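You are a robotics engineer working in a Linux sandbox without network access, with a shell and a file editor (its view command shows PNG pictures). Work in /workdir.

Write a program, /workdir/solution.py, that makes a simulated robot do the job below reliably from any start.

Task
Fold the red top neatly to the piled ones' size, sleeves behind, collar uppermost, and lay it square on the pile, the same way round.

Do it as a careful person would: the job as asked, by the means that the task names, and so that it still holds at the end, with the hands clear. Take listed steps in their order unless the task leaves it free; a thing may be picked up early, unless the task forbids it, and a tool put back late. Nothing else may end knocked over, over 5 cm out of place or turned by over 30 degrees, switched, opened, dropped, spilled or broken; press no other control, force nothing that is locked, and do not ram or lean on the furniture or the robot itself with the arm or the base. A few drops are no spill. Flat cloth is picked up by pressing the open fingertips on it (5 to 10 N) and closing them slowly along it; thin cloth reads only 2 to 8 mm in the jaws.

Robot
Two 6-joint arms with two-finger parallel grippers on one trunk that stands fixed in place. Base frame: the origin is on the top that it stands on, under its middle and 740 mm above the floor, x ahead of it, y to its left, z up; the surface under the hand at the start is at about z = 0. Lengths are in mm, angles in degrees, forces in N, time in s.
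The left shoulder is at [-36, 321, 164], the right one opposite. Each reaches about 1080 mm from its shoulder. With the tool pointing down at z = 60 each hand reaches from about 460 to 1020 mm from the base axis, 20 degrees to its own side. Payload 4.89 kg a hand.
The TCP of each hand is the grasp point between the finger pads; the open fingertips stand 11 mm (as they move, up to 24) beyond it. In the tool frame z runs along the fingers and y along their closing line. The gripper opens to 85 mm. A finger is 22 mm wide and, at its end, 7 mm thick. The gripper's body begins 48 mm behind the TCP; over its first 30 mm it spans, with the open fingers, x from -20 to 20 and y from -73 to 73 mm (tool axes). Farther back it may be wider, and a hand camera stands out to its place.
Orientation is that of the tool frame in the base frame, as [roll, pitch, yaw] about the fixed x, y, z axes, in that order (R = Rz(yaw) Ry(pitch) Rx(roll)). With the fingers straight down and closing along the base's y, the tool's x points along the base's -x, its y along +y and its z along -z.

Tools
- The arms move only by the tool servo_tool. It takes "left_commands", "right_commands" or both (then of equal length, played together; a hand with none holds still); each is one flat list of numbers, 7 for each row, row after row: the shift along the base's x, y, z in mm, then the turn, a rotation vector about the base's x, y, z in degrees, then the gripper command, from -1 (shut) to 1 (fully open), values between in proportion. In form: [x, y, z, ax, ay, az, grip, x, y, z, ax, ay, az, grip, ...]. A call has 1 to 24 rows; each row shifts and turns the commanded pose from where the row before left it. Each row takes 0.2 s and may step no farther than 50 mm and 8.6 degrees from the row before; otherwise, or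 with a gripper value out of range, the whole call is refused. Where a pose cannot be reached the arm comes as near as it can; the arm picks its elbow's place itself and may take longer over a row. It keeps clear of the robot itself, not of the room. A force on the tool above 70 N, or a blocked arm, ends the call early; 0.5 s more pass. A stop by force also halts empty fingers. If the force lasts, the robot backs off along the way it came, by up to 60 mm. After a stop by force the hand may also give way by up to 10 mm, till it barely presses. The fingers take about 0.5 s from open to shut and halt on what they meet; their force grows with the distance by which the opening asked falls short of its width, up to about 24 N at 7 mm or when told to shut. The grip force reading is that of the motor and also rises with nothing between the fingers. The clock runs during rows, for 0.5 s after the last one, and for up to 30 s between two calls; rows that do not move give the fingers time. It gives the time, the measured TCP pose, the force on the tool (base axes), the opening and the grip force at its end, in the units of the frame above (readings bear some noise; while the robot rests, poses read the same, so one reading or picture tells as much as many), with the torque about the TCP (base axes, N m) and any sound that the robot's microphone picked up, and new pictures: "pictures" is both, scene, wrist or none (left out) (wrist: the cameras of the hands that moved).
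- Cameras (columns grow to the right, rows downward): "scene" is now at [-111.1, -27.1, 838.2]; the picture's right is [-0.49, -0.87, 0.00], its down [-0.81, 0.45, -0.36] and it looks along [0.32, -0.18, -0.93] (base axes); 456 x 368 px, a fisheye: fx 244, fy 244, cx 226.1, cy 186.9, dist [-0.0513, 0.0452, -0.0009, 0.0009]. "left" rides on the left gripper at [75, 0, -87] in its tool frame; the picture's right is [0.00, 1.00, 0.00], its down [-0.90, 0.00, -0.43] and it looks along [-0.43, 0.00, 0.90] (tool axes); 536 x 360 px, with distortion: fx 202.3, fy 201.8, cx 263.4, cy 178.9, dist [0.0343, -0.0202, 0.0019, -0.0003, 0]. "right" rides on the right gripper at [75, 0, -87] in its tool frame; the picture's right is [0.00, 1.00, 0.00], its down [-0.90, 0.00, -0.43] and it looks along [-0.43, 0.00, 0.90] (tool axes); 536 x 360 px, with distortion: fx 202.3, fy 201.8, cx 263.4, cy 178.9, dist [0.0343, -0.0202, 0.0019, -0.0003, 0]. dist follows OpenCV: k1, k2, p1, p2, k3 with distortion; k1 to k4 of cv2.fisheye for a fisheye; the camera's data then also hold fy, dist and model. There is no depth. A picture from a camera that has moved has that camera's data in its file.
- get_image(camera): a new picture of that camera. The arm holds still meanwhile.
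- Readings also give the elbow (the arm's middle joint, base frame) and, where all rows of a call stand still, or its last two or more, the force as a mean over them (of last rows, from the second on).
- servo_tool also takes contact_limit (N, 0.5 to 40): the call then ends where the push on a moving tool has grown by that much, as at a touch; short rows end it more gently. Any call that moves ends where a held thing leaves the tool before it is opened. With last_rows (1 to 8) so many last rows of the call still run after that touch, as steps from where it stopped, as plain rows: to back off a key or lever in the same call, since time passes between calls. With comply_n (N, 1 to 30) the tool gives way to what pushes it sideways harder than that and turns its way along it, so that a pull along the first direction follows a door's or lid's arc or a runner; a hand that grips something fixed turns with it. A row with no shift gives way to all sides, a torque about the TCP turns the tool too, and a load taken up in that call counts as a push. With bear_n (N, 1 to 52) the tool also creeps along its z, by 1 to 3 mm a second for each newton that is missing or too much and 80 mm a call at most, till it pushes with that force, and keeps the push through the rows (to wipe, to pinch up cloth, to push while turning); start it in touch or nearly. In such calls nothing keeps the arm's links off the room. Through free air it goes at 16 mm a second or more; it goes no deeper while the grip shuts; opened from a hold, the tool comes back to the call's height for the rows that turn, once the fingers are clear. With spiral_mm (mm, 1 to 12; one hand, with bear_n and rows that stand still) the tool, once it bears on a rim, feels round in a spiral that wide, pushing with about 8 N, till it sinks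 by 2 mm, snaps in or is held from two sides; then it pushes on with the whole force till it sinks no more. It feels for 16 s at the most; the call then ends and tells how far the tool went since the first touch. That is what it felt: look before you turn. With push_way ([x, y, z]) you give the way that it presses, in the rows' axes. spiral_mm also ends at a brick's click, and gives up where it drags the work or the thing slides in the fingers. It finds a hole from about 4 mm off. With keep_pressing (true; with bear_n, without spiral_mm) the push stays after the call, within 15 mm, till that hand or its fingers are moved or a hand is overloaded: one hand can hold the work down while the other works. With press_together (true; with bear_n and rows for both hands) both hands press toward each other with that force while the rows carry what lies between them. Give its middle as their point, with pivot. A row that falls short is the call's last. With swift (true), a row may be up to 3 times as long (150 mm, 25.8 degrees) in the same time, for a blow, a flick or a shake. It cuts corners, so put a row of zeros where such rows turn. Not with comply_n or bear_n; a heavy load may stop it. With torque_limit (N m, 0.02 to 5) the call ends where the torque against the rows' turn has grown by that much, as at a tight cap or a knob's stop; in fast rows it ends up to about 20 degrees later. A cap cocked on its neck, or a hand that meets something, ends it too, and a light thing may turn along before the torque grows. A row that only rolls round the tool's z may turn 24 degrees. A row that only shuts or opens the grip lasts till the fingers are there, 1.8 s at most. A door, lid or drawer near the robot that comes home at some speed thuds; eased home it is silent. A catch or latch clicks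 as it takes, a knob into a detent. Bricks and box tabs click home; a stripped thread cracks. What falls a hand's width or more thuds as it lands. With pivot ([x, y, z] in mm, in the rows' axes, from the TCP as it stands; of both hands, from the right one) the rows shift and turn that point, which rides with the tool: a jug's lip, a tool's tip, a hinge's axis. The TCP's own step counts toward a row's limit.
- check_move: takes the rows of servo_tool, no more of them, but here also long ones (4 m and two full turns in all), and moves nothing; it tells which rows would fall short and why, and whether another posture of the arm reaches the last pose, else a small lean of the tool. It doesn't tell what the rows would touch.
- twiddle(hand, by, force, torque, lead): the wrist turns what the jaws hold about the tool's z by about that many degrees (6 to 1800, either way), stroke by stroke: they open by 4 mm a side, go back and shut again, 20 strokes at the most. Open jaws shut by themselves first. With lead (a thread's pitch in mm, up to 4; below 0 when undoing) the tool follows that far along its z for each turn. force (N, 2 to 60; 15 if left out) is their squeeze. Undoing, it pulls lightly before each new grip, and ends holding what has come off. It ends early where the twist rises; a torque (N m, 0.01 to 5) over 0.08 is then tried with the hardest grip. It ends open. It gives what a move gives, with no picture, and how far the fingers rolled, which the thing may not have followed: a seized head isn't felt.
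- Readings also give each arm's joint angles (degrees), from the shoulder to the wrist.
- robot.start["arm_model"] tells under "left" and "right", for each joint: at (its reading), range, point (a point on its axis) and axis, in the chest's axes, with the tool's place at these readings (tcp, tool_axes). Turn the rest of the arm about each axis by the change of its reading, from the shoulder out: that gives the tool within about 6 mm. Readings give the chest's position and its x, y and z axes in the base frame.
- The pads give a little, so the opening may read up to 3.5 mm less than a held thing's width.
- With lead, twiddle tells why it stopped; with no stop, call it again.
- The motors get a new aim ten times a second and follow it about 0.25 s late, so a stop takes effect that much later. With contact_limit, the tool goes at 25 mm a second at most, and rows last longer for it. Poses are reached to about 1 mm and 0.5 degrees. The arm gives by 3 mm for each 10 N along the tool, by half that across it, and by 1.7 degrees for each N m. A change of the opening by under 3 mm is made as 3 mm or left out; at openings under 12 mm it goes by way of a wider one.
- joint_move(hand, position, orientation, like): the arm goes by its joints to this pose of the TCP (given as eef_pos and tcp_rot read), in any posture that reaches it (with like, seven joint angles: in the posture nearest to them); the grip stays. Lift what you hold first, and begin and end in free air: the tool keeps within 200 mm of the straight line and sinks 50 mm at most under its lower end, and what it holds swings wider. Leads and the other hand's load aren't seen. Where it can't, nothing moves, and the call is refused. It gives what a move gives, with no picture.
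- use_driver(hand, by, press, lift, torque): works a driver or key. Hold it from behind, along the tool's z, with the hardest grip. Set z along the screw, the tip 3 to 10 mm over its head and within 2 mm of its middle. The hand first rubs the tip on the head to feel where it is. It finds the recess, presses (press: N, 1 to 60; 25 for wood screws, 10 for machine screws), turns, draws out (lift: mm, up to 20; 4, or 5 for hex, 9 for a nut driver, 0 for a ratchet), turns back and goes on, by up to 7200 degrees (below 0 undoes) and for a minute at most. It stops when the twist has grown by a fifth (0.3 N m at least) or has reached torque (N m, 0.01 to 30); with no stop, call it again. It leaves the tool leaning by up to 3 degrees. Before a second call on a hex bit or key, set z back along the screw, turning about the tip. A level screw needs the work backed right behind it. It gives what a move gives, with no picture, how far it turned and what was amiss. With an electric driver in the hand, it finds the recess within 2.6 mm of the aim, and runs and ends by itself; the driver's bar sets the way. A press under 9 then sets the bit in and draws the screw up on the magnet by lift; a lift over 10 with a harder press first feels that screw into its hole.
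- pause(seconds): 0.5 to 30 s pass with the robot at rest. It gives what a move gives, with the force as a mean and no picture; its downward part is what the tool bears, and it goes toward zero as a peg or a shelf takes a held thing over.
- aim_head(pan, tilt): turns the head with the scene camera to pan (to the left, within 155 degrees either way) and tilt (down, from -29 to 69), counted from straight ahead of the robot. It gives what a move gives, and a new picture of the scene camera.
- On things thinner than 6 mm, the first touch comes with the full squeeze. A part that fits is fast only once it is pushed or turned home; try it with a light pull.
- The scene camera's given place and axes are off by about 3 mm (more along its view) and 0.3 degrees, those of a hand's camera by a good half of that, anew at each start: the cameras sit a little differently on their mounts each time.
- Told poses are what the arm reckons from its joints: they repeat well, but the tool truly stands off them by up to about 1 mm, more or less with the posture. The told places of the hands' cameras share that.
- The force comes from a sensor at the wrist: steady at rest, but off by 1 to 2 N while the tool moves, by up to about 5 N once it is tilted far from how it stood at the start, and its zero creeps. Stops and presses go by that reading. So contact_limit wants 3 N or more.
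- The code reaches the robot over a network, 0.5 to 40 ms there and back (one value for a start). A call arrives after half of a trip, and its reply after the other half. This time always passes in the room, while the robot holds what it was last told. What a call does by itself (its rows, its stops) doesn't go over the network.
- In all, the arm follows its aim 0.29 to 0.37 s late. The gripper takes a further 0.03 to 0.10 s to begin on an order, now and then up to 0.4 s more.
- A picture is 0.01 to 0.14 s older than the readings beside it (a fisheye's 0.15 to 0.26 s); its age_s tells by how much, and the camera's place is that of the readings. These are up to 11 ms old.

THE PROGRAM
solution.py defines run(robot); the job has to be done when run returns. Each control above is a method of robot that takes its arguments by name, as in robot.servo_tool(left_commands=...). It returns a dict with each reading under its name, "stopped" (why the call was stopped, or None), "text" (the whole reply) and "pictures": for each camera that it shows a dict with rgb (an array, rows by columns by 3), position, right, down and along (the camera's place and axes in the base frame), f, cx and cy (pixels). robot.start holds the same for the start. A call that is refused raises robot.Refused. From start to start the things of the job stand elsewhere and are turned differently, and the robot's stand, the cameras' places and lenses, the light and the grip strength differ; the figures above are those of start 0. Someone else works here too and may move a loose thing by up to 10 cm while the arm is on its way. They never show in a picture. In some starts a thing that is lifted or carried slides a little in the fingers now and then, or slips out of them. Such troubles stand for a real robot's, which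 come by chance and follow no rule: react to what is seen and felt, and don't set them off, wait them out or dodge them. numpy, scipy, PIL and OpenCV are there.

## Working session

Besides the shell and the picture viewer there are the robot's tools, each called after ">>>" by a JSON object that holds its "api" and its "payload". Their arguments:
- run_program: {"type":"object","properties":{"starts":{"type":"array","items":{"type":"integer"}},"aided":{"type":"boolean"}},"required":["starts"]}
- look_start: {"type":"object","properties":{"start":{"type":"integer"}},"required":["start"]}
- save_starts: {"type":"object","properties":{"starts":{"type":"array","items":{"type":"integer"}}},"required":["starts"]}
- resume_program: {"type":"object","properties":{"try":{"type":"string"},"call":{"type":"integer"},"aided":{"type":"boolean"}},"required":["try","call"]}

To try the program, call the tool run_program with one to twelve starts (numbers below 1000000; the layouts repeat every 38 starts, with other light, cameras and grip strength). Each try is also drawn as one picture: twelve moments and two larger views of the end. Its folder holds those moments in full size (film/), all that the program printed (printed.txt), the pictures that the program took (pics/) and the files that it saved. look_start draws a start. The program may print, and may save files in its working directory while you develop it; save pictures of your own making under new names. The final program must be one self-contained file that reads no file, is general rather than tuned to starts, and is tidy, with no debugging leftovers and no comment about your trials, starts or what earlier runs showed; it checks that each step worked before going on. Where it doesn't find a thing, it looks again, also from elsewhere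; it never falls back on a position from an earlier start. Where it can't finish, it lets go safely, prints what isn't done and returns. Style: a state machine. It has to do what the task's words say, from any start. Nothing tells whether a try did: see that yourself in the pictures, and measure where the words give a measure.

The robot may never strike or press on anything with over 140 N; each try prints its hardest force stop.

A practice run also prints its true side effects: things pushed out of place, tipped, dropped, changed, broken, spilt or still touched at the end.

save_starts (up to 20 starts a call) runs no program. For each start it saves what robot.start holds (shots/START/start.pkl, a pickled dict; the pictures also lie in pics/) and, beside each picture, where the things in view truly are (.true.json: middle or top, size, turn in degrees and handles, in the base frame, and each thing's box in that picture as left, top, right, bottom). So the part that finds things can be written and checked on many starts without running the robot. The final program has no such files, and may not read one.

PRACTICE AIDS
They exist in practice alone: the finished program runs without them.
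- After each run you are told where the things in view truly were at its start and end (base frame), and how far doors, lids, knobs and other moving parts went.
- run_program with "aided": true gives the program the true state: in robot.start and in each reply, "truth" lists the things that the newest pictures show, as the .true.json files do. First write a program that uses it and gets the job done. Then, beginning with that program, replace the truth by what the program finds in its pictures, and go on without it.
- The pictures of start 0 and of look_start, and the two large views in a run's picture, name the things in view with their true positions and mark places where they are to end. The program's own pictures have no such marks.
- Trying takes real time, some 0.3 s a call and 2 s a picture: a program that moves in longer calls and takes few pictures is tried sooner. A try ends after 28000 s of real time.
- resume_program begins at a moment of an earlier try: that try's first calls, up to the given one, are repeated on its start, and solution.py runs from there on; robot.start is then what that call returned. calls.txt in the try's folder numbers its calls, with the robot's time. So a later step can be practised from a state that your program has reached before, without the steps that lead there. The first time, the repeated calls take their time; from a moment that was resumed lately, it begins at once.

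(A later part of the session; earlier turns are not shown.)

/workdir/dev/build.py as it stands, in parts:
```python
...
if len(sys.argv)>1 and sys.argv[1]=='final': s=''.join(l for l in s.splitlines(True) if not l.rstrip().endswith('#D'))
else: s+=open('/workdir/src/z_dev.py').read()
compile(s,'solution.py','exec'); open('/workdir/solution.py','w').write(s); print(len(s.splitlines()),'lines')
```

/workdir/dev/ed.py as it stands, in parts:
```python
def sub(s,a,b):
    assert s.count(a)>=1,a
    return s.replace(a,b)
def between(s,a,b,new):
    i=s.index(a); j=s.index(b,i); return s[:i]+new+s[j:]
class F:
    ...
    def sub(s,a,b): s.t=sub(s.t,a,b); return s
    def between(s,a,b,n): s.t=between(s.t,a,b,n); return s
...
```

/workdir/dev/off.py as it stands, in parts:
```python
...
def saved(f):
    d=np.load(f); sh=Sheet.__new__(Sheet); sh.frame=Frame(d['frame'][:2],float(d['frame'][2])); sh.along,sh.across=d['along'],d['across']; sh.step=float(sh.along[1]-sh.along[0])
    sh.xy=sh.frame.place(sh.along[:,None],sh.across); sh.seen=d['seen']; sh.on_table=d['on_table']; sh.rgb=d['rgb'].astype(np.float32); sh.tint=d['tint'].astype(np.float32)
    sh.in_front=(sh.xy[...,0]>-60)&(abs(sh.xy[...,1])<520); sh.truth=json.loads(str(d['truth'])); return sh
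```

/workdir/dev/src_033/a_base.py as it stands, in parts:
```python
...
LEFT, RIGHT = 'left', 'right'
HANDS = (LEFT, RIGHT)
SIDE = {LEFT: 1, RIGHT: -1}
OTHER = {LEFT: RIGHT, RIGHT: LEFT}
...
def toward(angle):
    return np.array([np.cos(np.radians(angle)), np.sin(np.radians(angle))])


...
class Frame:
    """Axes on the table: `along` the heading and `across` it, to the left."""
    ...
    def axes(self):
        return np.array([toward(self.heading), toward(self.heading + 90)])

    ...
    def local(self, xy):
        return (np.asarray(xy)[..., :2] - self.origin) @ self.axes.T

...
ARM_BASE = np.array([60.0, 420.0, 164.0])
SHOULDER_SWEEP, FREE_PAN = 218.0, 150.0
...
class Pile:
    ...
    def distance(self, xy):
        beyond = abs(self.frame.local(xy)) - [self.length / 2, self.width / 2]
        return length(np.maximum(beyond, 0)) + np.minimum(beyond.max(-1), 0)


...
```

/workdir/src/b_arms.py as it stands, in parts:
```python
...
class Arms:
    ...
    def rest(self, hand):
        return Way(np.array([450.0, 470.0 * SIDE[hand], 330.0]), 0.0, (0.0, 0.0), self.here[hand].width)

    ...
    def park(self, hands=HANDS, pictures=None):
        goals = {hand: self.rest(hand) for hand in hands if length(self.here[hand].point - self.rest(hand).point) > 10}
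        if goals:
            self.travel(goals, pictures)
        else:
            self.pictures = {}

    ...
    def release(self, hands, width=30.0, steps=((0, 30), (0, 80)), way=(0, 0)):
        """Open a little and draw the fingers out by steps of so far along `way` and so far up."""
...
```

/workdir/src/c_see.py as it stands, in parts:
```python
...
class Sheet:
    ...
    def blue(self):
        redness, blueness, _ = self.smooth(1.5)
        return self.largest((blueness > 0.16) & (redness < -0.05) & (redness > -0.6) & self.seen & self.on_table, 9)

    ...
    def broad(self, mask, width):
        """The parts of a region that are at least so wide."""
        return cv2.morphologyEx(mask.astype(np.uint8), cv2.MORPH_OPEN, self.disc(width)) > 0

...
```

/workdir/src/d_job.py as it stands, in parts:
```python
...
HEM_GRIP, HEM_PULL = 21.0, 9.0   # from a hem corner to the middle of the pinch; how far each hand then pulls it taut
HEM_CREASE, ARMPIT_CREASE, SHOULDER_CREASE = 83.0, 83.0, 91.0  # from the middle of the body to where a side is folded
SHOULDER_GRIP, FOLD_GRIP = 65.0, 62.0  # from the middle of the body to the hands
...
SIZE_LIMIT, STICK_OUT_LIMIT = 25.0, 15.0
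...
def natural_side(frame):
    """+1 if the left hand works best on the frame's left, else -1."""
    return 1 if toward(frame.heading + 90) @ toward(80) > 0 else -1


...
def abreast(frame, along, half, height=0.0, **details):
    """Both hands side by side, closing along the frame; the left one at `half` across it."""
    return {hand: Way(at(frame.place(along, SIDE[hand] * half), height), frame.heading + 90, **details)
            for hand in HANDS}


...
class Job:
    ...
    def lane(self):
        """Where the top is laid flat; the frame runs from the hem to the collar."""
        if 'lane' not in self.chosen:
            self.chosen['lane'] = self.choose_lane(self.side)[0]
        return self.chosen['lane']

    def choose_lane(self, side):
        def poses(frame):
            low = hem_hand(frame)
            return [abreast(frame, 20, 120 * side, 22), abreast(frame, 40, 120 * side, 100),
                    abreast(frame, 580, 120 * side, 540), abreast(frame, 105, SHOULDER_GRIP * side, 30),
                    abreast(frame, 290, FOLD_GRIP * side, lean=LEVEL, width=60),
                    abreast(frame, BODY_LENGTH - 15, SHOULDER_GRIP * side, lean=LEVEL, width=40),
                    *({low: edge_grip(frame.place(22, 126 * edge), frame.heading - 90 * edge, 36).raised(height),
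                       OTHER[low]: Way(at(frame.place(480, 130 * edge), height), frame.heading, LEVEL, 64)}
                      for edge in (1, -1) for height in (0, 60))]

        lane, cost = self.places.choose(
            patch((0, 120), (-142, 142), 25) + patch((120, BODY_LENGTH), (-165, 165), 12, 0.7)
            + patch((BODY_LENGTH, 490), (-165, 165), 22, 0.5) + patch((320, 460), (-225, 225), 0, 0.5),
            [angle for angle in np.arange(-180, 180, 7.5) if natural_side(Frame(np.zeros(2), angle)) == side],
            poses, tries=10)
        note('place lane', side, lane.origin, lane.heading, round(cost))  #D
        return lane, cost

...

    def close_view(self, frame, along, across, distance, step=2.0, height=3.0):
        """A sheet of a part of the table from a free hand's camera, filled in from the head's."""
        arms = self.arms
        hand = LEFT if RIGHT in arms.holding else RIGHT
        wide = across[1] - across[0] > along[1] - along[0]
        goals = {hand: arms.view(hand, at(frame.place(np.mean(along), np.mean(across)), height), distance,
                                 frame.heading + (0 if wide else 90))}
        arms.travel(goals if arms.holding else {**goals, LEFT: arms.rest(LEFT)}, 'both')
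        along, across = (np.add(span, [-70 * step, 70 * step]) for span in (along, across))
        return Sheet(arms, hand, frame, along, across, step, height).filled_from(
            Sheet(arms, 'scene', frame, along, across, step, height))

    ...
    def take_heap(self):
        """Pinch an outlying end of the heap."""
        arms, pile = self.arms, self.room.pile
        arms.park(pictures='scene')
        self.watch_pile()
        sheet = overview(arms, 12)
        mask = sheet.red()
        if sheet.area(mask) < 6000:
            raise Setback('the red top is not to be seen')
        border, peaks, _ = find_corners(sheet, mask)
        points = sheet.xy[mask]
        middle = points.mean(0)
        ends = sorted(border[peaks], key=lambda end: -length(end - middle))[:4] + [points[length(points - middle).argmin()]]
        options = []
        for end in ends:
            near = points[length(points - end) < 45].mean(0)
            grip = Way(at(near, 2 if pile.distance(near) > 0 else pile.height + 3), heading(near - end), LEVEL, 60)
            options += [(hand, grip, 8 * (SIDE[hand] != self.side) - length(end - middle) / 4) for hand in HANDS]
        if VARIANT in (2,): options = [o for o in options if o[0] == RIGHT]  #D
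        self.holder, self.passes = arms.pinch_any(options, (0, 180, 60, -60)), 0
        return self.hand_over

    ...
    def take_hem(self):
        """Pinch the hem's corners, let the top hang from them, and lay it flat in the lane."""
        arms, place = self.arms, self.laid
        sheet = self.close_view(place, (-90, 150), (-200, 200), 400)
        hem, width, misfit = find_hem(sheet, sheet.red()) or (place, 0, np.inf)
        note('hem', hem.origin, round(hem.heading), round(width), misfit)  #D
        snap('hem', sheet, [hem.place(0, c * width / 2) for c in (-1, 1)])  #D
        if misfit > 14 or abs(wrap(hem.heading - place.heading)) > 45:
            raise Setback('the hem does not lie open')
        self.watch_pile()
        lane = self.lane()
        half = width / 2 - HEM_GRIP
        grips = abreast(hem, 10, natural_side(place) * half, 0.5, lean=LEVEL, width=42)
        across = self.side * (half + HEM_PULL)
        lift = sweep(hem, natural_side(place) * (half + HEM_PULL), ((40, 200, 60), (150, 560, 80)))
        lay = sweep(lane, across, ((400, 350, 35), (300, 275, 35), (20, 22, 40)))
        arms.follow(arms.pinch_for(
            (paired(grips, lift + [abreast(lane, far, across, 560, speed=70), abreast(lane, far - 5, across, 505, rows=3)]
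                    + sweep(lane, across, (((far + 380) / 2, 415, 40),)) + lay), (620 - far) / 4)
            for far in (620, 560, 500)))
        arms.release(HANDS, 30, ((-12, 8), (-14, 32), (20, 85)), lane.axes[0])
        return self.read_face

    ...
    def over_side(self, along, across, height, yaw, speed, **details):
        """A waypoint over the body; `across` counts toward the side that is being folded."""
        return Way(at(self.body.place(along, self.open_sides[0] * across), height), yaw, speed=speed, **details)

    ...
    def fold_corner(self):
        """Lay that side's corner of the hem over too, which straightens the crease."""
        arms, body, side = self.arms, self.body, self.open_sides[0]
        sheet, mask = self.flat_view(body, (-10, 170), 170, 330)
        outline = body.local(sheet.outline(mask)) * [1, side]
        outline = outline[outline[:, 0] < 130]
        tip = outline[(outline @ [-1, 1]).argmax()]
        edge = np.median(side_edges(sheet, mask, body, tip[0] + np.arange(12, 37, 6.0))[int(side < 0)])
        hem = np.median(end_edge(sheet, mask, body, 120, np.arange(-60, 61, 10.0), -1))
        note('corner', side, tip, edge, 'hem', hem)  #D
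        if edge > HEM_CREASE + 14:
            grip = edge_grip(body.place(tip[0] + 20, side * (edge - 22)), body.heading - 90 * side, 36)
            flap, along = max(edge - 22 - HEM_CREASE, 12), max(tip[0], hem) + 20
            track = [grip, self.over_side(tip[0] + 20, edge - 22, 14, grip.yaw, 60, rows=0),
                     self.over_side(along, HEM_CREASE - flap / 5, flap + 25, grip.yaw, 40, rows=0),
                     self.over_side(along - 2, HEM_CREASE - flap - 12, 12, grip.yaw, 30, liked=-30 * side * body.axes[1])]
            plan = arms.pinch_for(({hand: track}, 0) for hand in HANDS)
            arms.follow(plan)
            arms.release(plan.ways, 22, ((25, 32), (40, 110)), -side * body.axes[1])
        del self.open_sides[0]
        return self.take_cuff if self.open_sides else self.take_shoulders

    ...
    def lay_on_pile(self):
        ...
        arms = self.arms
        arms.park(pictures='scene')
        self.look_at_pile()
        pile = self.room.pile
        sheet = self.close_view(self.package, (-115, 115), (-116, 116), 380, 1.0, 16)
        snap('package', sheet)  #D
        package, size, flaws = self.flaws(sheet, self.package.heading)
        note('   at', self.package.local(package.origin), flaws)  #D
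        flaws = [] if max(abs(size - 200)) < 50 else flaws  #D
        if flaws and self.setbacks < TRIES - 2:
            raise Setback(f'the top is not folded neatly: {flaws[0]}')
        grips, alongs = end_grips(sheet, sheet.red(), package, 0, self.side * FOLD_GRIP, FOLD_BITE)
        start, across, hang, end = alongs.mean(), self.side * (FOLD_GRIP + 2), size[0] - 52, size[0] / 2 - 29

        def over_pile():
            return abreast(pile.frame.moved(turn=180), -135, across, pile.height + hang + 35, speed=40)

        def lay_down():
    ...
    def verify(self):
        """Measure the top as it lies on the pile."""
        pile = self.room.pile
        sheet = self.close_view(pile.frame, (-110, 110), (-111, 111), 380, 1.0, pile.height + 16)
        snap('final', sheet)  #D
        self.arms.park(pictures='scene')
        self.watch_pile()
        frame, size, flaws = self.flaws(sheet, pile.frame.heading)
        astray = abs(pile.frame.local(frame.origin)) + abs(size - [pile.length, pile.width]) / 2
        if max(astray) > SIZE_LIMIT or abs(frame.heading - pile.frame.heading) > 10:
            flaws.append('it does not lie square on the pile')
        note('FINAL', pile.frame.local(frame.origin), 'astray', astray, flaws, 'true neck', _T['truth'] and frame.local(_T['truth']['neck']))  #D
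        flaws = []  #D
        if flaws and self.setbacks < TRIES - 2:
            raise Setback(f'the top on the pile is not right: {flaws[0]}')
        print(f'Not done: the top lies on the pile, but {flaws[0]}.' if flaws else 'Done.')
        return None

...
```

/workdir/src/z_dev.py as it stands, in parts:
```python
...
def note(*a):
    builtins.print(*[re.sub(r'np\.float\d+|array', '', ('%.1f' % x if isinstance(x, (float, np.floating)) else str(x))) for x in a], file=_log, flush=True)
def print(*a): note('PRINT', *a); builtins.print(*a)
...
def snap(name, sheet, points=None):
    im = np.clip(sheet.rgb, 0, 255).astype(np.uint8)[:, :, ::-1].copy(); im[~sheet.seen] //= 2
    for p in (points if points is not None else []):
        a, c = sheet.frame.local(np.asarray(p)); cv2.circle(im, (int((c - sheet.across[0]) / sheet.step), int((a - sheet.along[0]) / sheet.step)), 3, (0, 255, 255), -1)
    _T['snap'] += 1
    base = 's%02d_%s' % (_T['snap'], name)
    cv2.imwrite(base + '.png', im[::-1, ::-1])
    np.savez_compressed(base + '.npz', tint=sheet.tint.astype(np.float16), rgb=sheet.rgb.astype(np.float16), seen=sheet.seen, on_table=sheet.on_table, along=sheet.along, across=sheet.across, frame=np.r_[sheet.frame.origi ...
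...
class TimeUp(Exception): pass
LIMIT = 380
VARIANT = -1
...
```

View /workdir/dev/v.png

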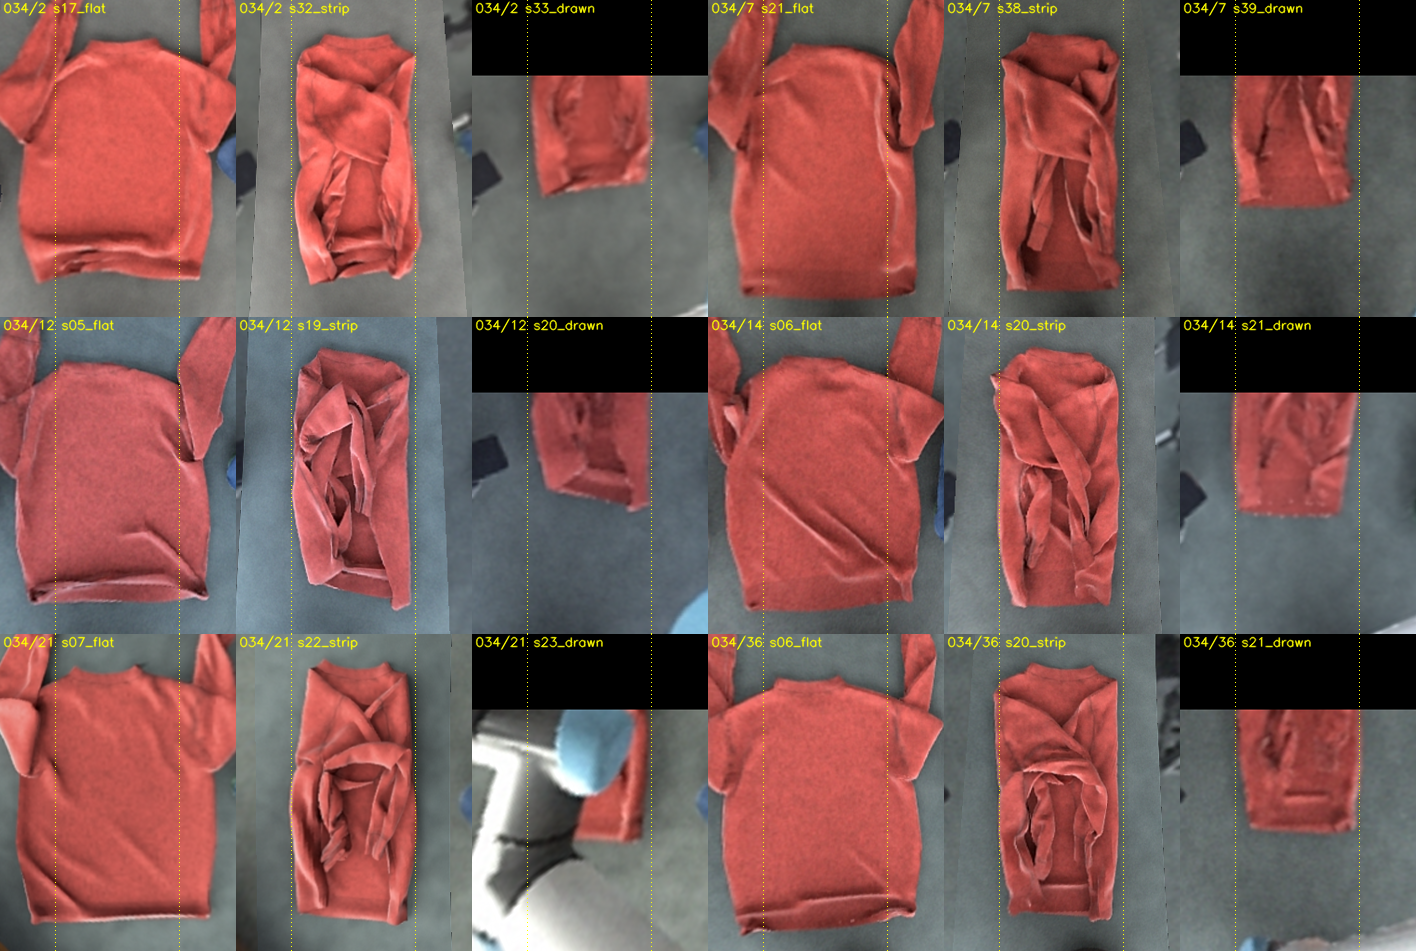

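```bash
cd /workdir; cat dev/off.py; python3 - <<'E'
import sys,glob; sys.path.insert(0,'dev')
from off import *
print(saved(glob.glob('runs/034_start14/s*_final.npz')[0]).truth)
E
for d in runs/03[234]_*; do echo $d; awk '/STATE take_hem/{p=1} /STATE read_face/{p=0} p&&/^#/{l3=l2;l2=l1;l1=$0} /^flat /{print l2; print l1; print $0}' $d/log.txt | cut -c1-150; done
```

```text
"""offline perception on saved pictures"""
import sys,os,glob,json
NOTE=[1]
def note(*a):
    if NOTE[0]: print(*[('%.1f'%x if isinstance(x,(float,np.floating)) else x) for x in a],end=' ')
for f in 'a_base b_arms c_see'.split(): exec(open(f'/workdir/src/{f}.py').read())
np.set_printoptions(precision=0,suppress=True,linewidth=200)
def cam(f):
    c=json.load(open(f[:-4]+'.json')); c=c.get('camera',c) if isinstance(c.get('camera'),dict) else c
    c={k:(np.array(v) if isinstance(v,list) else v) for k,v in c.items()}; c['rgb']=cv2.imread(f)[:,:,::-1].copy(); c.setdefault('f',c.get('fx')); return c
class FA:
    def __init__(s,f):
        s.c=cam(f); s.room=Room(edges=[Edge(toward(45),390),Edge(toward(-45),790)])
    def look(s,n): return s.c
    def links(s,h): return {}
def saved(f):
    d=np.load(f); sh=Sheet.__new__(Sheet); sh.frame=Frame(d['frame'][:2],float(d['frame'][2])); sh.along,sh.across=d['along'],d['across']; sh.step=float(sh.along[1]-sh.along[0])
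    sh.xy=sh.frame.place(sh.along[:,None],sh.across); sh.seen=d['seen']; sh.on_table=d['on_table']; sh.rgb=d['rgb'].astype(np.float32); sh.tint=d['tint'].astype(np.float32)
    sh.in_front=(sh.xy[...,0]>-60)&(abs(sh.xy[...,1])<520); sh.truth=json.loads(str(d['truth'])); return sh
{'name': 'red thermal top', 'centre': [451.0, -269.0, 67.0], 'corners': [[296.0, -294.0, 52.0], [416.0, -431.0, 46.0], [571.0, -285.0, 71.0], [438.0, -149.0, 66.0]], 'top_z': 93.0, 'own_corners': [[372.0, -274.0, 64.0], [441.0, -332.0, 67.0], [376.0, -261.0, 65.0], [439.0, -337.0, 68.0]], 'lies_open': 0.24, 'neck': [376.0, -354.0, 62.0]}
runs/032_start10
runs/032_start26
runs/032_start3
runs/032_start5
runs/032_start7
runs/032_start8
runs/033_start0
#33 servo14 t=90.9 r=827 [545. 208.  46.] w2.5 f[-1. -0.  1.] [708.  44.  47.] w4.0 f[-0.  0. -0.]
#34 servo4 t=93.0 r=840 [530. 193. 131.] w30.2 f[-1. -1.  0.] [694.  31. 131.] w29.9 f[-0. -0. -1.]
flat [398.  -0.] -1.1 length 408.0 width 314.0
runs/033_start25
#34 servo14 t=87.2 r=727 [248. 291.  48.] w2.8 f[ 0. -1.  0.] [ 68. 146.  45.] w2.5 f[-0. -2.  0.]
#35 servo4 t=88.8 r=736 [258. 273. 135.] w29.7 f[ 0. -0. -0.] [ 80. 131. 136.] w30.5 f[-1. -2.  0.]
flat [403.  16.] 1.4 length 418.0 width 319.0
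runs/033_start3
#32 servo14 t=85.9 r=877 [  41. -140.   48.] w2.3 f[-1. -1. -2.] [ 205. -298.   44.] w2.3 f[ 0. -1. -0.]
#33 servo4 t=87.4 r=890 [  55. -126.  136.] w30.4 f[-1. -1. -2.] [ 220. -284.  137.] w30.4 f[ 0. -1.  0.]
flat [404.  18.] 3.2 length 402.0 width 304.0
runs/033_start5
#54 servo13 t=130.2 r=1176 [204. 305.  46.] w1.7 f[ 0. -1. -0.] [ 43. 139.  47.] w2.3 f[ 1. -1.  1.]
#55 servo5 t=131.9 r=1193 [218. 291. 136.] w29.7 f[-0. -1. -0.] [ 56. 123. 138.] w30.4 f[1. 0. 1.]
flat [397.   2.] 0.0 length 382.0 width 322.0
runs/033_start7
#38 servo15 t=96.0 r=762 [  42. -189.   41.] w2.6 f[ 0. -1. -1.] [ 237. -311.   44.] w2.3 f[ 2. -0. -1.]
#39 servo6 t=98.0 r=777 [  45. -171.  138.] w29.7 f[-1. -0. -1.] [ 241. -285.  139.] w30.4 f[ 2. -0. -2.]
flat [397.  23.] 2.9 length 393.0 width 314.0
#73 servo15 t=176.4 r=1401 [  36. -193.   46.] w2.0 f[ 0. -1.  0.] [ 246. -337.   45.] w2.6 f[ 0.  5. -2.]
#74 servo4 t=178.8 r=1410 [  44. -175.  136.] w30.0 f[-0. -0. -1.] [ 257. -318.  132.] w30.0 f[ 1.  4. -2.]
flat [376. -27.] -4.0 length 375.0 width 291.0
runs/033_start8
#53 servo14 t=133.8 r=1117 [ 113. -180.   47.] w2.9 f[ 1.  0. -0.] [ 278. -332.   46.] w1.9 f[-1.  3.  1.]
#54 servo4 t=135.3 r=1127 [ 128. -163.  136.] w29.5 f[ 0.  1. -0.] [ 295. -318.  138.] w30.0 f[-2.  1.  0.]
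flat [384.  20.] 1.4 length 392.0 width 296.0
runs/034_start12
#35 servo16 t=92.9 r=1012 [  49. -167.   44.] w2.5 f[-1. -0.  2.] [ 268. -311.   48.] w2.5 f[-1.  1. -1.]
#36 servo5 t=94.6 r=1023 [  58. -150.  138.] w30.5 f[-1. -0.  1.] [ 279. -297.  134.] w30.5 f[ 0. -1. -1.]
flat [388.  15.] 1.4 length 386.0 width 310.0
runs/034_start14
#32 servo14 t=81.6 r=978 [  37. -135.   47.] w2.4 f[ 1. -0. -0.] [ 210. -307.   44.] w2.7 f[ 1.  0. -1.]
#33 servo5 t=83.2 r=989 [  51. -121.  138.] w30.3 f[-0. -1. -0.] [ 224. -290.  136.] w29.6 f[ 0. -0. -1.]
flat [396.  13.] 1.8 length 407.0 width 311.0
runs/034_start2
#48 servo15 t=108.1 r=1271 [  51. -150.   45.] w2.3 f[ 1. -1. -1.] [ 267. -284.   49.] w3.4 f[-1.  2. -0.]
#49 servo5 t=109.8 r=1287 [  61. -133.  137.] w30.4 f[-0. -1. -2.] [ 280. -262.  138.] w30.4 f[-1.  1.  1.]
flat [387. -16.] -2.1 length 403.0 width 299.0
#72 servo15 t=161.2 r=1776 [  42. -154.   48.] w1.9 f[ 1. -1.  0.] [ 267. -274.   46.] w3.0 f[-0.  2.  0.]
#73 servo6 t=163.3 r=1794 [  53. -134.  136.] w30.4 f[ 0. -1. -1.] [ 276. -258.  138.] w30.4 f[-0.  1.  0.]
flat [385. -30.] -4.0 length 260.0 width 145.0
#104 servo15 t=241.6 r=2497 [  50. -150.   45.] w2.3 f[ 0. -1. -1.] [ 267. -285.   48.] w3.0 f[-1.  1. -0.]
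#105 servo5 t=243.5 r=2510 [  61. -132.  138.] w30.4 f[-0. -1. -2.] [ 279. -262.  138.] w30.0 f[-1.  1. -0.]
flat [395.  -2.] -1.4 length 379.0 width 307.0
runs/034_start21
#33 servo15 t=84.3 r=1146 [518. 214.  46.] w2.5 f[ 0. -0. -0.] [696.  40.  47.] w2.5 f[-0. -0.  0.]
#34 servo4 t=86.3 r=1155 [504. 201. 130.] w30.2 f[-0.  1. -0.] [681.  26. 131.] w30.2 f[-0. -0.  0.]
flat [400.   1.] -0.4 length 398.0 width 318.0
runs/034_start36
#32 servo14 t=80.1 r=1012 [  52. -172.   45.] w2.3 f[ 1. -1.  1.] [ 234. -361.   49.] w3.1 f[-1.  3.  3.]
#33 servo5 t=81.8 r=1022 [  66. -152.  137.] w30.4 f[ 0. -1.  1.] [ 250. -348.  135.] w30.0 f[-1.  2.  4.]
flat [387.  17.] 2.1 length 401.0 width 315.0
runs/034_start7
#36 servo14 t=94.7 r=992 [  32. -186.   43.] w2.3 f[ 0. -1. -1.] [ 243. -312.   45.] w2.3 f[ 2. -0. -1.]
#37 servo6 t=96.6 r=1004 [  39. -169.  136.] w30.4 f[-0. -1. -1.] [ 252. -290.  138.] w30.4 f[ 2. -2. -2.]
flat [380.   7.] 0.7 length 381.0 width 309.0
#74 servo15 t=187.0 r=1904 [  35. -185.   42.] w2.3 f[-0. -0. -0.] [ 239. -310.   44.] w2.3 f[ 2. -0. -1.]
#75 servo6 t=188.9 r=1918 [  44. -171.  137.] w30.4 f[-0. -1. -1.] [ 247. -288.  138.] w30.4 f[ 3. -1. -2.]
flat [388. -16.] -1.4 length 404.0 width 311.0
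#99 servo16 t=251.1 r=2389 [  29. -192.   50.] w2.6 f[ 1. -2.  1.] [ 253. -342.   44.] w2.6 f[-1.  6. -2.]
#100 servo5 t=253.7 r=2398 [  39. -172.  140.] w30.0 f[-0. -0.  0.] [ 264. -324.  133.] w30.0 f[ 0.  4. -1.]
flat [389.   7.] 1.1 length 412.0 width 292.0
```

```bash
cd /workdir; nproc; cp -r src dev/src_034; cat dev/ed.py dev/mockall.sh; sed -n 1,200p dev/mock.py | head -150
```

```text
2
def sub(s,a,b):
    assert s.count(a)>=1,a
    return s.replace(a,b)
def between(s,a,b,new):
    i=s.index(a); j=s.index(b,i); return s[:i]+new+s[j:]
class F:
    def __init__(s,p): s.p='/workdir/'+p; s.t=open(s.p).read()
    def sub(s,a,b): s.t=sub(s.t,a,b); return s
    def between(s,a,b,n): s.t=between(s.t,a,b,n); return s
    def __enter__(s): return s
    def __exit__(s,e,*a):
        if e is None: open(s.p,'w').write(s.t)
#!/bin/bash
# parallel dry runs
cd /workdir; rm -rf /tmp/mk; mkdir -p /tmp/mk
printf '%s\n' "$@" | OMP_NUM_THREADS=1 OPENBLAS_NUM_THREADS=1 xargs -P 2 -I{} sh -c 'MOCKDIR=/tmp/mk/{} python3 dev/mock.py {} >/tmp/mk/{}.out 2>&1'
for n in "$@"; do echo "$n: $(grep -E 'place lane|plans|PRINT|  plan |cpu' /tmp/mk/$n/log.txt | grep -v '  plan ' | sed 's/   plans //; s/place lane//' | tr -d '\n' | tr -s ' ' | cut -c1-260) $(grep -c Traceback /tmp/mk/$n.out)"; done
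"""dry run without the simulator: perfect arm, start picture, faked perception"""
import sys,os,pickle,time,json
D=os.environ.get('MOCKDIR','/tmp/mock'); os.makedirs(D,exist_ok=True); os.chdir(D); open('log.txt','w')
exec(open('/workdir/solution.py').read())
class Mock:
    def __init__(s,n):
        s.start=pickle.load(open(f'/workdir/shots/{n}/start.pkl','rb')); s.r=dict(s.start); s.t=0; s.c=time.process_time()
    def servo_tool(s,**k):
        r=dict(s.r); r['text']=''; r['stopped']=None
        if 'contact_limit' in k: k={q:(v[:7*7] if 'comm' in q else v) for q,v in k.items()}; r['stopped']='touch'
        for h in HANDS:
            if h+'_commands' in k:
                rows=np.reshape(k[h+'_commands'],(-1,7)); p=np.array(r[h+'_eef_pos']); R=Rotation.from_euler('xyz',r[h+'_tcp_rot'],degrees=True); m=3 if k.get('swift') else 1
                assert len(rows)<=24 and length(rows[:,:3]).max()<=50*m and length(rows[:,3:6]).max()<=8.6*m and abs(rows[:,6]).max()<=1,rows
                assert h not in JOB.arms.holding or rows[:,6].max()<-.99,'opens'
                for w in rows: p=p+w[:3]; R=Rotation.from_rotvec(w[3:6],degrees=True)*R
                r[h+'_eef_pos']=p; r[h+'_tcp_rot']=R.as_euler('xyz',degrees=True); r[h+'_width']=max((rows[-1,6]+1)*42.5,2.5)
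        d=np.array(r['left_eef_pos'])-r['right_eef_pos']; f=max(length(d)-800,0)*.04*d/length(d); r['left_wrist_force']=-f; r['right_wrist_force']=f
        s.t+=.2*len(rows)+.5+time.process_time()-s.c; s.c=time.process_time(); r['time_s']=s.t; s.r=r; return r
    def aim_head(s,**k): return s.r
    def get_image(s,**k): return s.r
exec(open('/workdir/dev/mock_more.py').read())
for n in map(int,sys.argv[1:]):
    VARIANT=0; N=n; FLIPS=[]; note('=====',n); _T['t']=0; LIMIT=1e9; JOB=Job(_Proxy(Mock(n))); c=time.process_time(); JOB.run(); note('cpu',time.process_time()-c)
```

```bash
cd /workdir; python3 - <<'E'
import sys; sys.path.insert(0,'dev')
from ed import *
with F('src/d_job.py') as f:
    f.sub("HEM_CREASE, ARMPIT_CREASE, SHOULDER_CREASE = 83.0, 83.0, 91.0","HEM_CREASE, ARMPIT_CREASE, SHOULDER_CREASE = 86.0, 82.0, 90.0")
    f.sub("return [abreast(frame, 20, 120 * side, 22), abreast(frame, 40, 120 * side, 100),","return [abreast(frame, 0, 125 * side, 12), abreast(frame, 20, 125 * side, 100),")
    f.sub("((400, 350, 35), (300, 275, 35), (20, 22, 40)))","((400, 350, 35), (300, 275, 35), (65, 32, 40), (26, 9, 25)))")
    f.sub("arms.release(HANDS, 30, ((-12, 8), (-14, 32), (20, 85)), lane.axes[0])","arms.release(HANDS, 26, ((-34, 0), (-40, 30), (-20, 100)), lane.axes[0])")
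    f.sub("self.over_side(along - 2, HEM_CREASE - flap - 12","self.over_side(along + 5, HEM_CREASE - flap - 12")
    f.sub("        if VARIANT in (2,): options = [o for o in options if o[0] == RIGHT]  #D\n","")
    f.sub("        flaws = [] if max(abs(size - 200)) < 50 else flaws  #D\n","")
    f.sub("        flaws = []  #D\n","")
    f.sub('''    def close_view(self, frame, along, across, distance, step=2.0, height=3.0):''','''    def close_view(self, frame, along, across, distance, step=2.0, height=3.0, hand=RIGHT):''')
    f.sub("        hand = LEFT if RIGHT in arms.holding else RIGHT\n        wide","        hand = OTHER[hand] if hand in arms.holding else hand\n        wide")
    f.sub("{**goals, LEFT: arms.rest(LEFT)}, 'both')","{**goals, OTHER[hand]: arms.rest(OTHER[hand])}, 'both')")
    f.between('''        """Measure the top as it lies on the pile."""''',"        note('FINAL'",'''        """Measure the top as it lies on the pile. An arm whose shoulder would swing into it stays over it."""
        pile = self.room.pile
        near = [hand for hand in HANDS if pile.distance(ARM_BASE[:2] * [1, SIDE[hand]]) < SHOULDER_SWEEP]
        sheet = self.close_view(pile.frame, (-110, 110), (-111, 111), 380, 1.0, pile.height + 16, *near)
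        snap('final', sheet)  #D
        self.arms.park([hand for hand in HANDS if hand not in near])
        frame, size, flaws = self.flaws(sheet, pile.frame.heading)
        astray = abs(pile.frame.local(frame.origin)) + abs(size - [pile.length, pile.width]) / 2
        uncovered = sheet.broad(sheet.blue(), SIZE_LIMIT).any()
        if max(astray) > SIZE_LIMIT or abs(frame.heading - pile.frame.heading) > 10 or uncovered:
            flaws.append('it does not lie square on the pile')
''')
with F('src/z_dev.py') as f:
    f.sub("LIMIT = 380","LIMIT = 520")
E
python3 dev/build.py; time dev/mockall.sh 2 21 7 25 0 5
```

```text
1898 lines
2:  1 [ 140. -240.] 60.0 11 -1 [ 200. -280.] 82.5 17[('left', -33, 30), ('right', -25, 30), ('left', -30, 40), ('right', -22, 40), ('left', -28, 40), ('right', -20, 40), ('left', -27, 34), ('right', -19, 34), ('left', -1, 40), ('right', 7, 40)][('right', 0, 40)][ 0
21:  1 [ 240. -220.] 37.5 2 -1 [620. 140.] -135.0 0[('left', -24, 20), ('right', -32, 24), ('left', -19, 37), ('right', -27, 37), ('left', -16, 40), ('right', -24, 40), ('left', 209, -30), ('right', -23, 23), ('left', 8, 20), ('right', 0, 22)][('left', 0, 40)][('r 0
7:  1 [ 120. -280.] 60.0 10 -1 [ 200. -280.] 82.5 8[('left', -26, 20), ('right', -34, 20), ('left', -21, 40), ('right', -29, 40), ('left', -19, 40), ('right', -27, 40), ('left', -19, 40), ('right', -27, 40), ('left', 8, 40), ('right', 0, 40)][('left', 0, 40)][('r 0
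25:  1 [120. 240.] -52.5 5[('left', -33, 40), ('right', -25, 39), ('left', -29, 40), ('right', -21, 33), ('left', -27, 31), ('right', -19, 31), ('left', -26, 36), ('right', -18, 40), ('left', 0, 40), ('right', 8, 40)][('right', 0, 40)][('left', 0, 40)][('left+righ 0
0:  1 [ 220. -240.] 30.0 2 -1 [660. 80.] -142.5 0[('left', -24, 40), ('right', -32, 35), ('left', -18, 32), ('right', -26, 32), ('left', -18, 40), ('right', -26, 40), ('left', -16, 26), ('right', -24, 23), ('left', 8, 40), ('right', 0, 40)][('left', 0, 40)][('rig 0
5:  1 [ 180. -240.] 45.0 6 -1 [ 220. -280.] 82.5 6[('left', -34, 40), ('right', -26, 40), ('left', -30, 40), ('right', -22, 40), ('left', -28, 40), ('right', -20, 40), ('left', -27, 40), ('right', -19, 40), ('left', 0, 40), ('right', 8, 40)][('right', 0, 40)][('l 0
real	5m59.388s
user	10m42.116s
sys	0m5.587s
```

```bash
cd /workdir; for n in 2 21 7 25 0 5; do echo == $n; grep -E "place lane|side |  plan |PRINT|ASTRAY|STATE (take_hem|read_face|verify|lay_on)" /tmp/mk/$n/log.txt | cut -c1-150; tail -5 /tmp/mk/$n/log.txt | cut -c1-150; done; grep -h -B4 "^side -1" runs/03*/log.txt runs/02[6-9]*/log.txt | grep "lane -1"; grep -h -E "place lane|^side" runs/034_start7/log.txt runs/034_start2/log.txt
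```

```text
== 2
  plan 372 -22 -21.8 wrist/upper right 14 16 [-111.  309.  166.] [39. -7.] [ 79.  32.  81. 112. 130. -91.]
place lane 1 [ 140. -240.] 60.0 11
side cost 1 0.3
place lane -1 [ 200. -280.] 82.5 17
side cost -1 2.7
side 1
STATE take_hem
STATE read_face
STATE lay_on_pile
STATE verify
PRINT verify: the top on the pile is not right: it does not lie square on the pile
STATE take_hem
STATE read_face
STATE lay_on_pile
STATE verify
PRINT verify: the top on the pile is not right: it does not lie square on the pile
STATE take_hem
STATE read_face
STATE lay_on_pile
STATE verify
PRINT verify: the top on the pile is not right: it does not lie square on the pile
STATE take_hem
STATE read_face
STATE lay_on_pile
STATE verify
PRINT verify: the top on the pile is not right: it does not lie square on the pile
STATE take_hem
STATE read_face
STATE lay_on_pile
STATE verify
PRINT verify: the top on the pile is not right: it does not lie square on the pile
STATE take_hem
STATE read_face
STATE lay_on_pile
STATE verify
PRINT verify: the top on the pile is not right: it does not lie square on the pile
STATE take_hem
STATE read_face
STATE lay_on_pile
STATE verify
PRINT Not done: the top lies on the pile, but it does not lie square on the pile.
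   measured [194. 194.] [0. 0. 0. 0.] fill 101.0
package 0.0 195.0 195.0 out 0.0 pile 195 195
FINAL [-0.  0.] astray [0. 0.] ['it does not lie square on the pile'] true neck None
PRINT Not done: the top lies on the pile, but it does not lie square on the pile.
cpu 100.9
== 21
place lane 1 [ 240. -220.] 37.5 2
side cost 1 4.7
place lane -1 [620. 140.] -135.0 0
side cost -1 0.2
side -1
STATE take_hem
STATE read_face
STATE lay_on_pile
STATE verify
PRINT verify: the top on the pile is not right: it does not lie square on the pile
STATE take_hem
STATE read_face
STATE lay_on_pile
STATE verify
PRINT verify: the top on the pile is not right: it does not lie square on the pile
STATE take_hem
STATE read_face
STATE lay_on_pile
STATE verify
PRINT verify: the top on the pile is not right: it does not lie square on the pile
STATE take_hem
STATE read_face
STATE lay_on_pile
STATE verify
PRINT verify: the top on the pile is not right: it does not lie square on the pile
STATE take_hem
STATE read_face
STATE lay_on_pile
STATE verify
PRINT verify: the top on the pile is not right: it does not lie square on the pile
STATE take_hem
STATE read_face
STATE lay_on_pile
STATE verify
PRINT verify: the top on the pile is not right: it does not lie square on the pile
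STATE take_hem
STATE read_face
STATE lay_on_pile
STATE verify
PRINT Not done: the top lies on the pile, but it does not lie square on the pile.
   measured [194. 194.] [0. 0. 0. 0.] fill 101.0
package 0.0 195.0 195.0 out 0.0 pile 195 195
FINAL [0. 0.] astray [0. 0.] ['it does not lie square on the pile'] true neck None
PRINT Not done: the top lies on the pile, but it does not lie square on the pile.
cpu 112.5
== 7
  plan 294 -13 -13.4 wrist/upper right 13 15 [-116.  300.  166.] [39. -7.] [ 80.  31.  82. 113. 130. -91.]
place lane 1 [ 120. -280.] 60.0 10
side cost 1 0.7
place lane -1 [ 200. -280.] 82.5 8
side cost -1 1.1
side -1
STATE take_hem
STATE read_face
  plan 7 4 4.1 fingers-pole right 1 2 [ 45.  26. 150.] [8. 0.] [  70.   -4.  119.  113.   97. -108.]
STATE lay_on_pile
STATE verify
PRINT verify: the top on the pile is not right: it does not lie square on the pile
STATE take_hem
STATE read_face
  plan 7 4 4.1 fingers-pole right 1 2 [ 45.  26. 150.] [8. 0.] [  70.   -4.  119.  113.   97. -108.]
STATE lay_on_pile
STATE verify
PRINT verify: the top on the pile is not right: it does not lie square on the pile
STATE take_hem
STATE read_face
  plan 7 4 4.1 fingers-pole right 1 2 [ 45.  26. 150.] [8. 0.] [  70.   -4.  119.  113.   97. -108.]
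STATE lay_on_pile
STATE verify
PRINT verify: the top on the pile is not right: it does not lie square on the pile
STATE take_hem
STATE read_face
  plan 7 4 4.1 fingers-pole right 1 2 [ 45.  26. 150.] [8. 0.] [  70.   -4.  119.  113.   97. -108.]
STATE lay_on_pile
STATE verify
PRINT verify: the top on the pile is not right: it does not lie square on the pile
STATE take_hem
STATE read_face
  plan 7 4 4.1 fingers-pole right 1 2 [ 45.  26. 150.] [8. 0.] [  70.   -4.  119.  113.   97. -108.]
STATE lay_on_pile
STATE verify
PRINT verify: the top on the pile is not right: it does not lie square on the pile
STATE take_hem
STATE read_face
  plan 7 4 4.1 fingers-pole right 1 2 [ 45.  26. 150.] [8. 0.] [  70.   -4.  119.  113.   97. -108.]
STATE lay_on_pile
STATE verify
PRINT verify: the top on the pile is not right: it does not lie square on the pile
STATE take_hem
STATE read_face
  plan 7 4 4.1 fingers-pole right 1 2 [ 45.  26. 150.] [8. 0.] [  70.   -4.  119.  113.   97. -108.]
STATE lay_on_pile
STATE verify
PRINT Not done: the top lies on the pile, but it does not lie square on the pile.
   measured [194. 194.] [0. 0. 0. 0.] fill 101.0
package 0.0 195.0 195.0 out 0.0 pile 195 195
FINAL [0. 0.] astray [0. 0.] ['it does not lie square on the pile'] true neck None
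PRINT Not done: the top lies on the pile, but it does not lie square on the pile.
cpu 116.0
== 25
  plan 399 -25 -25.0 wrist/upper right 13 15 [-79. 271. 166.] [39. -7.] [ 76.  27.  88. 111. 130. -95.]
place lane 1 [120. 240.] -52.5 5
side cost 1 0.3
side cost -1 6.5
side 1
STATE take_hem
STATE read_face
STATE lay_on_pile
STATE verify
PRINT verify: the top on the pile is not right: it does not lie square on the pile
STATE take_hem
STATE read_face
STATE lay_on_pile
STATE verify
PRINT verify: the top on the pile is not right: it does not lie square on the pile
STATE take_hem
STATE read_face
STATE lay_on_pile
STATE verify
PRINT verify: the top on the pile is not right: it does not lie square on the pile
STATE take_hem
STATE read_face
STATE lay_on_pile
STATE verify
PRINT verify: the top on the pile is not right: it does not lie square on the pile
STATE take_hem
STATE read_face
STATE lay_on_pile
STATE verify
PRINT verify: the top on the pile is not right: it does not lie square on the pile
STATE take_hem
STATE read_face
STATE lay_on_pile
STATE verify
PRINT verify: the top on the pile is not right: it does not lie square on the pile
STATE take_hem
STATE read_face
STATE lay_on_pile
STATE verify
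PRINT Not done: the top lies on the pile, but it does not lie square on the pile.
   measured [194. 194.] [0. 0. 0. 0.] fill 101.0
package 0.0 195.0 195.0 out 0.0 pile 195 195
FINAL [0. 0.] astray [0. 0.] ['it does not lie square on the pile'] true neck None
PRINT Not done: the top lies on the pile, but it does not lie square on the pile.
cpu 94.7
== 0
place lane 1 [ 220. -240.] 30.0 2
side cost 1 4.9
place lane -1 [660.  80.] -142.5 0
side cost -1 0.1
side -1
  plan 187 -20 -20.2 fingers/body right 3 4 [ 278. -190.  349.] [ 19. -58.] [-26. -28. 115.  35. 129. -86.]
STATE take_hem
STATE read_face
STATE lay_on_pile
STATE verify
PRINT verify: the top on the pile is not right: it does not lie square on the pile
  plan 187 -20 -20.2 fingers/body right 3 4 [ 278. -190.  349.] [ 19. -58.] [-26. -28. 115.  35. 129. -86.]
STATE take_hem
STATE read_face
STATE lay_on_pile
STATE verify
PRINT verify: the top on the pile is not right: it does not lie square on the pile
  plan 187 -20 -20.2 fingers/body right 3 4 [ 278. -190.  349.] [ 19. -58.] [-26. -28. 115.  35. 129. -86.]
STATE take_hem
STATE read_face
STATE lay_on_pile
STATE verify
PRINT verify: the top on the pile is not right: it does not lie square on the pile
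  plan 187 -20 -20.2 fingers/body right 3 4 [ 278. -190.  349.] [ 19. -58.] [-26. -28. 115.  35. 129. -86.]
STATE take_hem
STATE read_face
STATE lay_on_pile
STATE verify
PRINT verify: the top on the pile is not right: it does not lie square on the pile
  plan 187 -20 -20.2 fingers/body right 3 4 [ 278. -190.  349.] [ 19. -58.] [-26. -28. 115.  35. 129. -86.]
STATE take_hem
STATE read_face
STATE lay_on_pile
STATE verify
PRINT verify: the top on the pile is not right: it does not lie square on the pile
  plan 187 -20 -20.2 fingers/body right 3 4 [ 278. -190.  349.] [ 19. -58.] [-26. -28. 115.  35. 129. -86.]
STATE take_hem
STATE read_face
STATE lay_on_pile
STATE verify
PRINT verify: the top on the pile is not right: it does not lie square on the pile
  plan 187 -20 -20.2 fingers/body right 3 4 [ 278. -190.  349.] [ 19. -58.] [-26. -28. 115.  35. 129. -86.]
STATE take_hem
STATE read_face
STATE lay_on_pile
STATE verify
PRINT Not done: the top lies on the pile, but it does not lie square on the pile.
   measured [194. 194.] [0. 0. 0. 0.] fill 101.0
package 0.0 195.0 195.0 out 0.0 pile 195 195
FINAL [0. 0.] astray [0. 0.] ['it does not lie square on the pile'] true neck None
PRINT Not done: the top lies on the pile, but it does not lie square on the pile.
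cpu 110.1
== 5
  plan 469 -34 -33.5 wrist/upper right 13 15 [-89. 295. 166.] [39. -7.] [ 77.  30.  83. 111. 130. -94.]
place lane 1 [ 180. -240.] 45.0 6
side cost 1 0.7
place lane -1 [ 220. -280.] 82.5 6
side cost -1 1.7
side 1
STATE take_hem
STATE read_face
STATE lay_on_pile
STATE verify
PRINT verify: the top on the pile is not right: it does not lie square on the pile
STATE take_hem
STATE read_face
STATE lay_on_pile
STATE verify
PRINT verify: the top on the pile is not right: it does not lie square on the pile
STATE take_hem
STATE read_face
STATE lay_on_pile
STATE verify
PRINT verify: the top on the pile is not right: it does not lie square on the pile
STATE take_hem
STATE read_face
STATE lay_on_pile
STATE verify
PRINT verify: the top on the pile is not right: it does not lie square on the pile
STATE take_hem
STATE read_face
STATE lay_on_pile
STATE verify
PRINT verify: the top on the pile is not right: it does not lie square on the pile
STATE take_hem
STATE read_face
STATE lay_on_pile
STATE verify
PRINT verify: the top on the pile is not right: it does not lie square on the pile
STATE take_hem
STATE read_face
STATE lay_on_pile
STATE verify
PRINT Not done: the top lies on the pile, but it does not lie square on the pile.
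   measured [194. 194.] [0. 0. 0. 0.] fill 101.0
package 0.0 195.0 195.0 out 0.0 pile 195 195
FINAL [0. 0.] astray [0. 0.] ['it does not lie square on the pile'] true neck None
PRINT Not done: the top lies on the pile, but it does not lie square on the pile.
cpu 110.4
place lane -1 [640. 140.] -135.0 0
place lane -1 [620. 140.] -135.0 0
place lane -1 [620. 120.] -127.5 1
place lane -1 [740. 120.] -150.0 0
place lane 1 [ 120. -280.] 60.0 11
side cost 1 0.7
place lane -1 [460. 120.] -127.5 14
side cost -1 2.3
side 1
sides [ 92.  96.  99. 101. 101.  99.  96.  95.  93.  92.  92.  92.  94.  95.  95.  92.  98.] [88. 86. 85. 85. 86. 88. 89. 91. 89. 86. 85. 86. 88. 89. 89. 88. 92.] true neck [405.  -0.]
place lane 1 [ 140. -240.] 60.0 9
side cost 1 0.3
place lane -1 [400. 180.] -120.0 14
side cost -1 6.2
side 1
sides [83. 72. 85. 92. 95. 96. 94. 90. 87. 89. 92. 93. 93. 95. 93. 92. 92.] [ 95. 103. 107. 103. 101. 101. 100.  98.  96.  94.  91.  89.  88.  89.  92.  94.  98.] true neck [399.  -2.]
```

```bash
cd /workdir; echo "SIZE_LIMIT=230.0" >> dev/mock_more.py; python3 - <<'E'
import sys; sys.path.insert(0,'dev')
from ed import *
with F('src/d_job.py') as f:
    f.sub("if natural_side(Frame(np.zeros(2), angle)) == side],","if side * toward(angle + 90) @ toward(80) > 0.25],")
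E
python3 dev/build.py; time dev/mockall.sh 7 21 >/dev/null; for n in 7 21; do grep -E "place lane|^side |  plan |PRINT|ASTRAY" /tmp/mk/$n/log.txt | cut -c1-150; tail -7 /tmp/mk/$n/log.txt | cut -c1-150; done
```

```text
1898 lines
  plan 294 -13 -13.4 wrist/upper right 13 15 [-116.  300.  166.] [39. -7.] [ 80.  31.  82. 113. 130. -91.]
place lane 1 [ 120. -280.] 60.0 10
side cost 1 0.7
place lane -1 [400. 160.] -120.0 12
side cost -1 1.1
side 1
PRINT Done.
#92 servo14 t=185.1 r=30 [450. 470. 353.] w32.0 f[ 0. -0.  0.] [ 524. -193.  356.] w85.0 f[-0.  0. -0.]
#93 servo6 t=186.9 r=30 [450. 470. 353.] w32.0 f[ 0. -6. -0.] [ 450. -470.  340.] w85.0 f[-0.  6.  0.]
   measured [194. 194.] [0. 0. 0. 0.] fill 101.0
package 0.0 195.0 195.0 out 0.0 pile 195 195
FINAL [0. 0.] astray [0. 0.] [] true neck None
PRINT Done.
cpu 28.8
place lane 1 [ 240. -220.] 37.5 2
side cost 1 4.7
place lane -1 [660.  60.] -150.0 0
side cost -1 0.2
side -1
PRINT Done.
STATE verify
#84 servo6 t=171.4 r=26 [265. 197. 356.] w85.0 f[ 0. -0. -0.] [ 450. -470.  353.] w32.0 f[-0.  0.  0.]
   measured [194. 194.] [0. 0. 0. 0.] fill 101.0
package 0.0 195.0 195.0 out 0.0 pile 195 195
FINAL [0. 0.] astray [0. 0.] [] true neck None
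PRINT Done.
cpu 25.4
real	0m31.756s
user	0m54.351s
sys	0m0.893s
```

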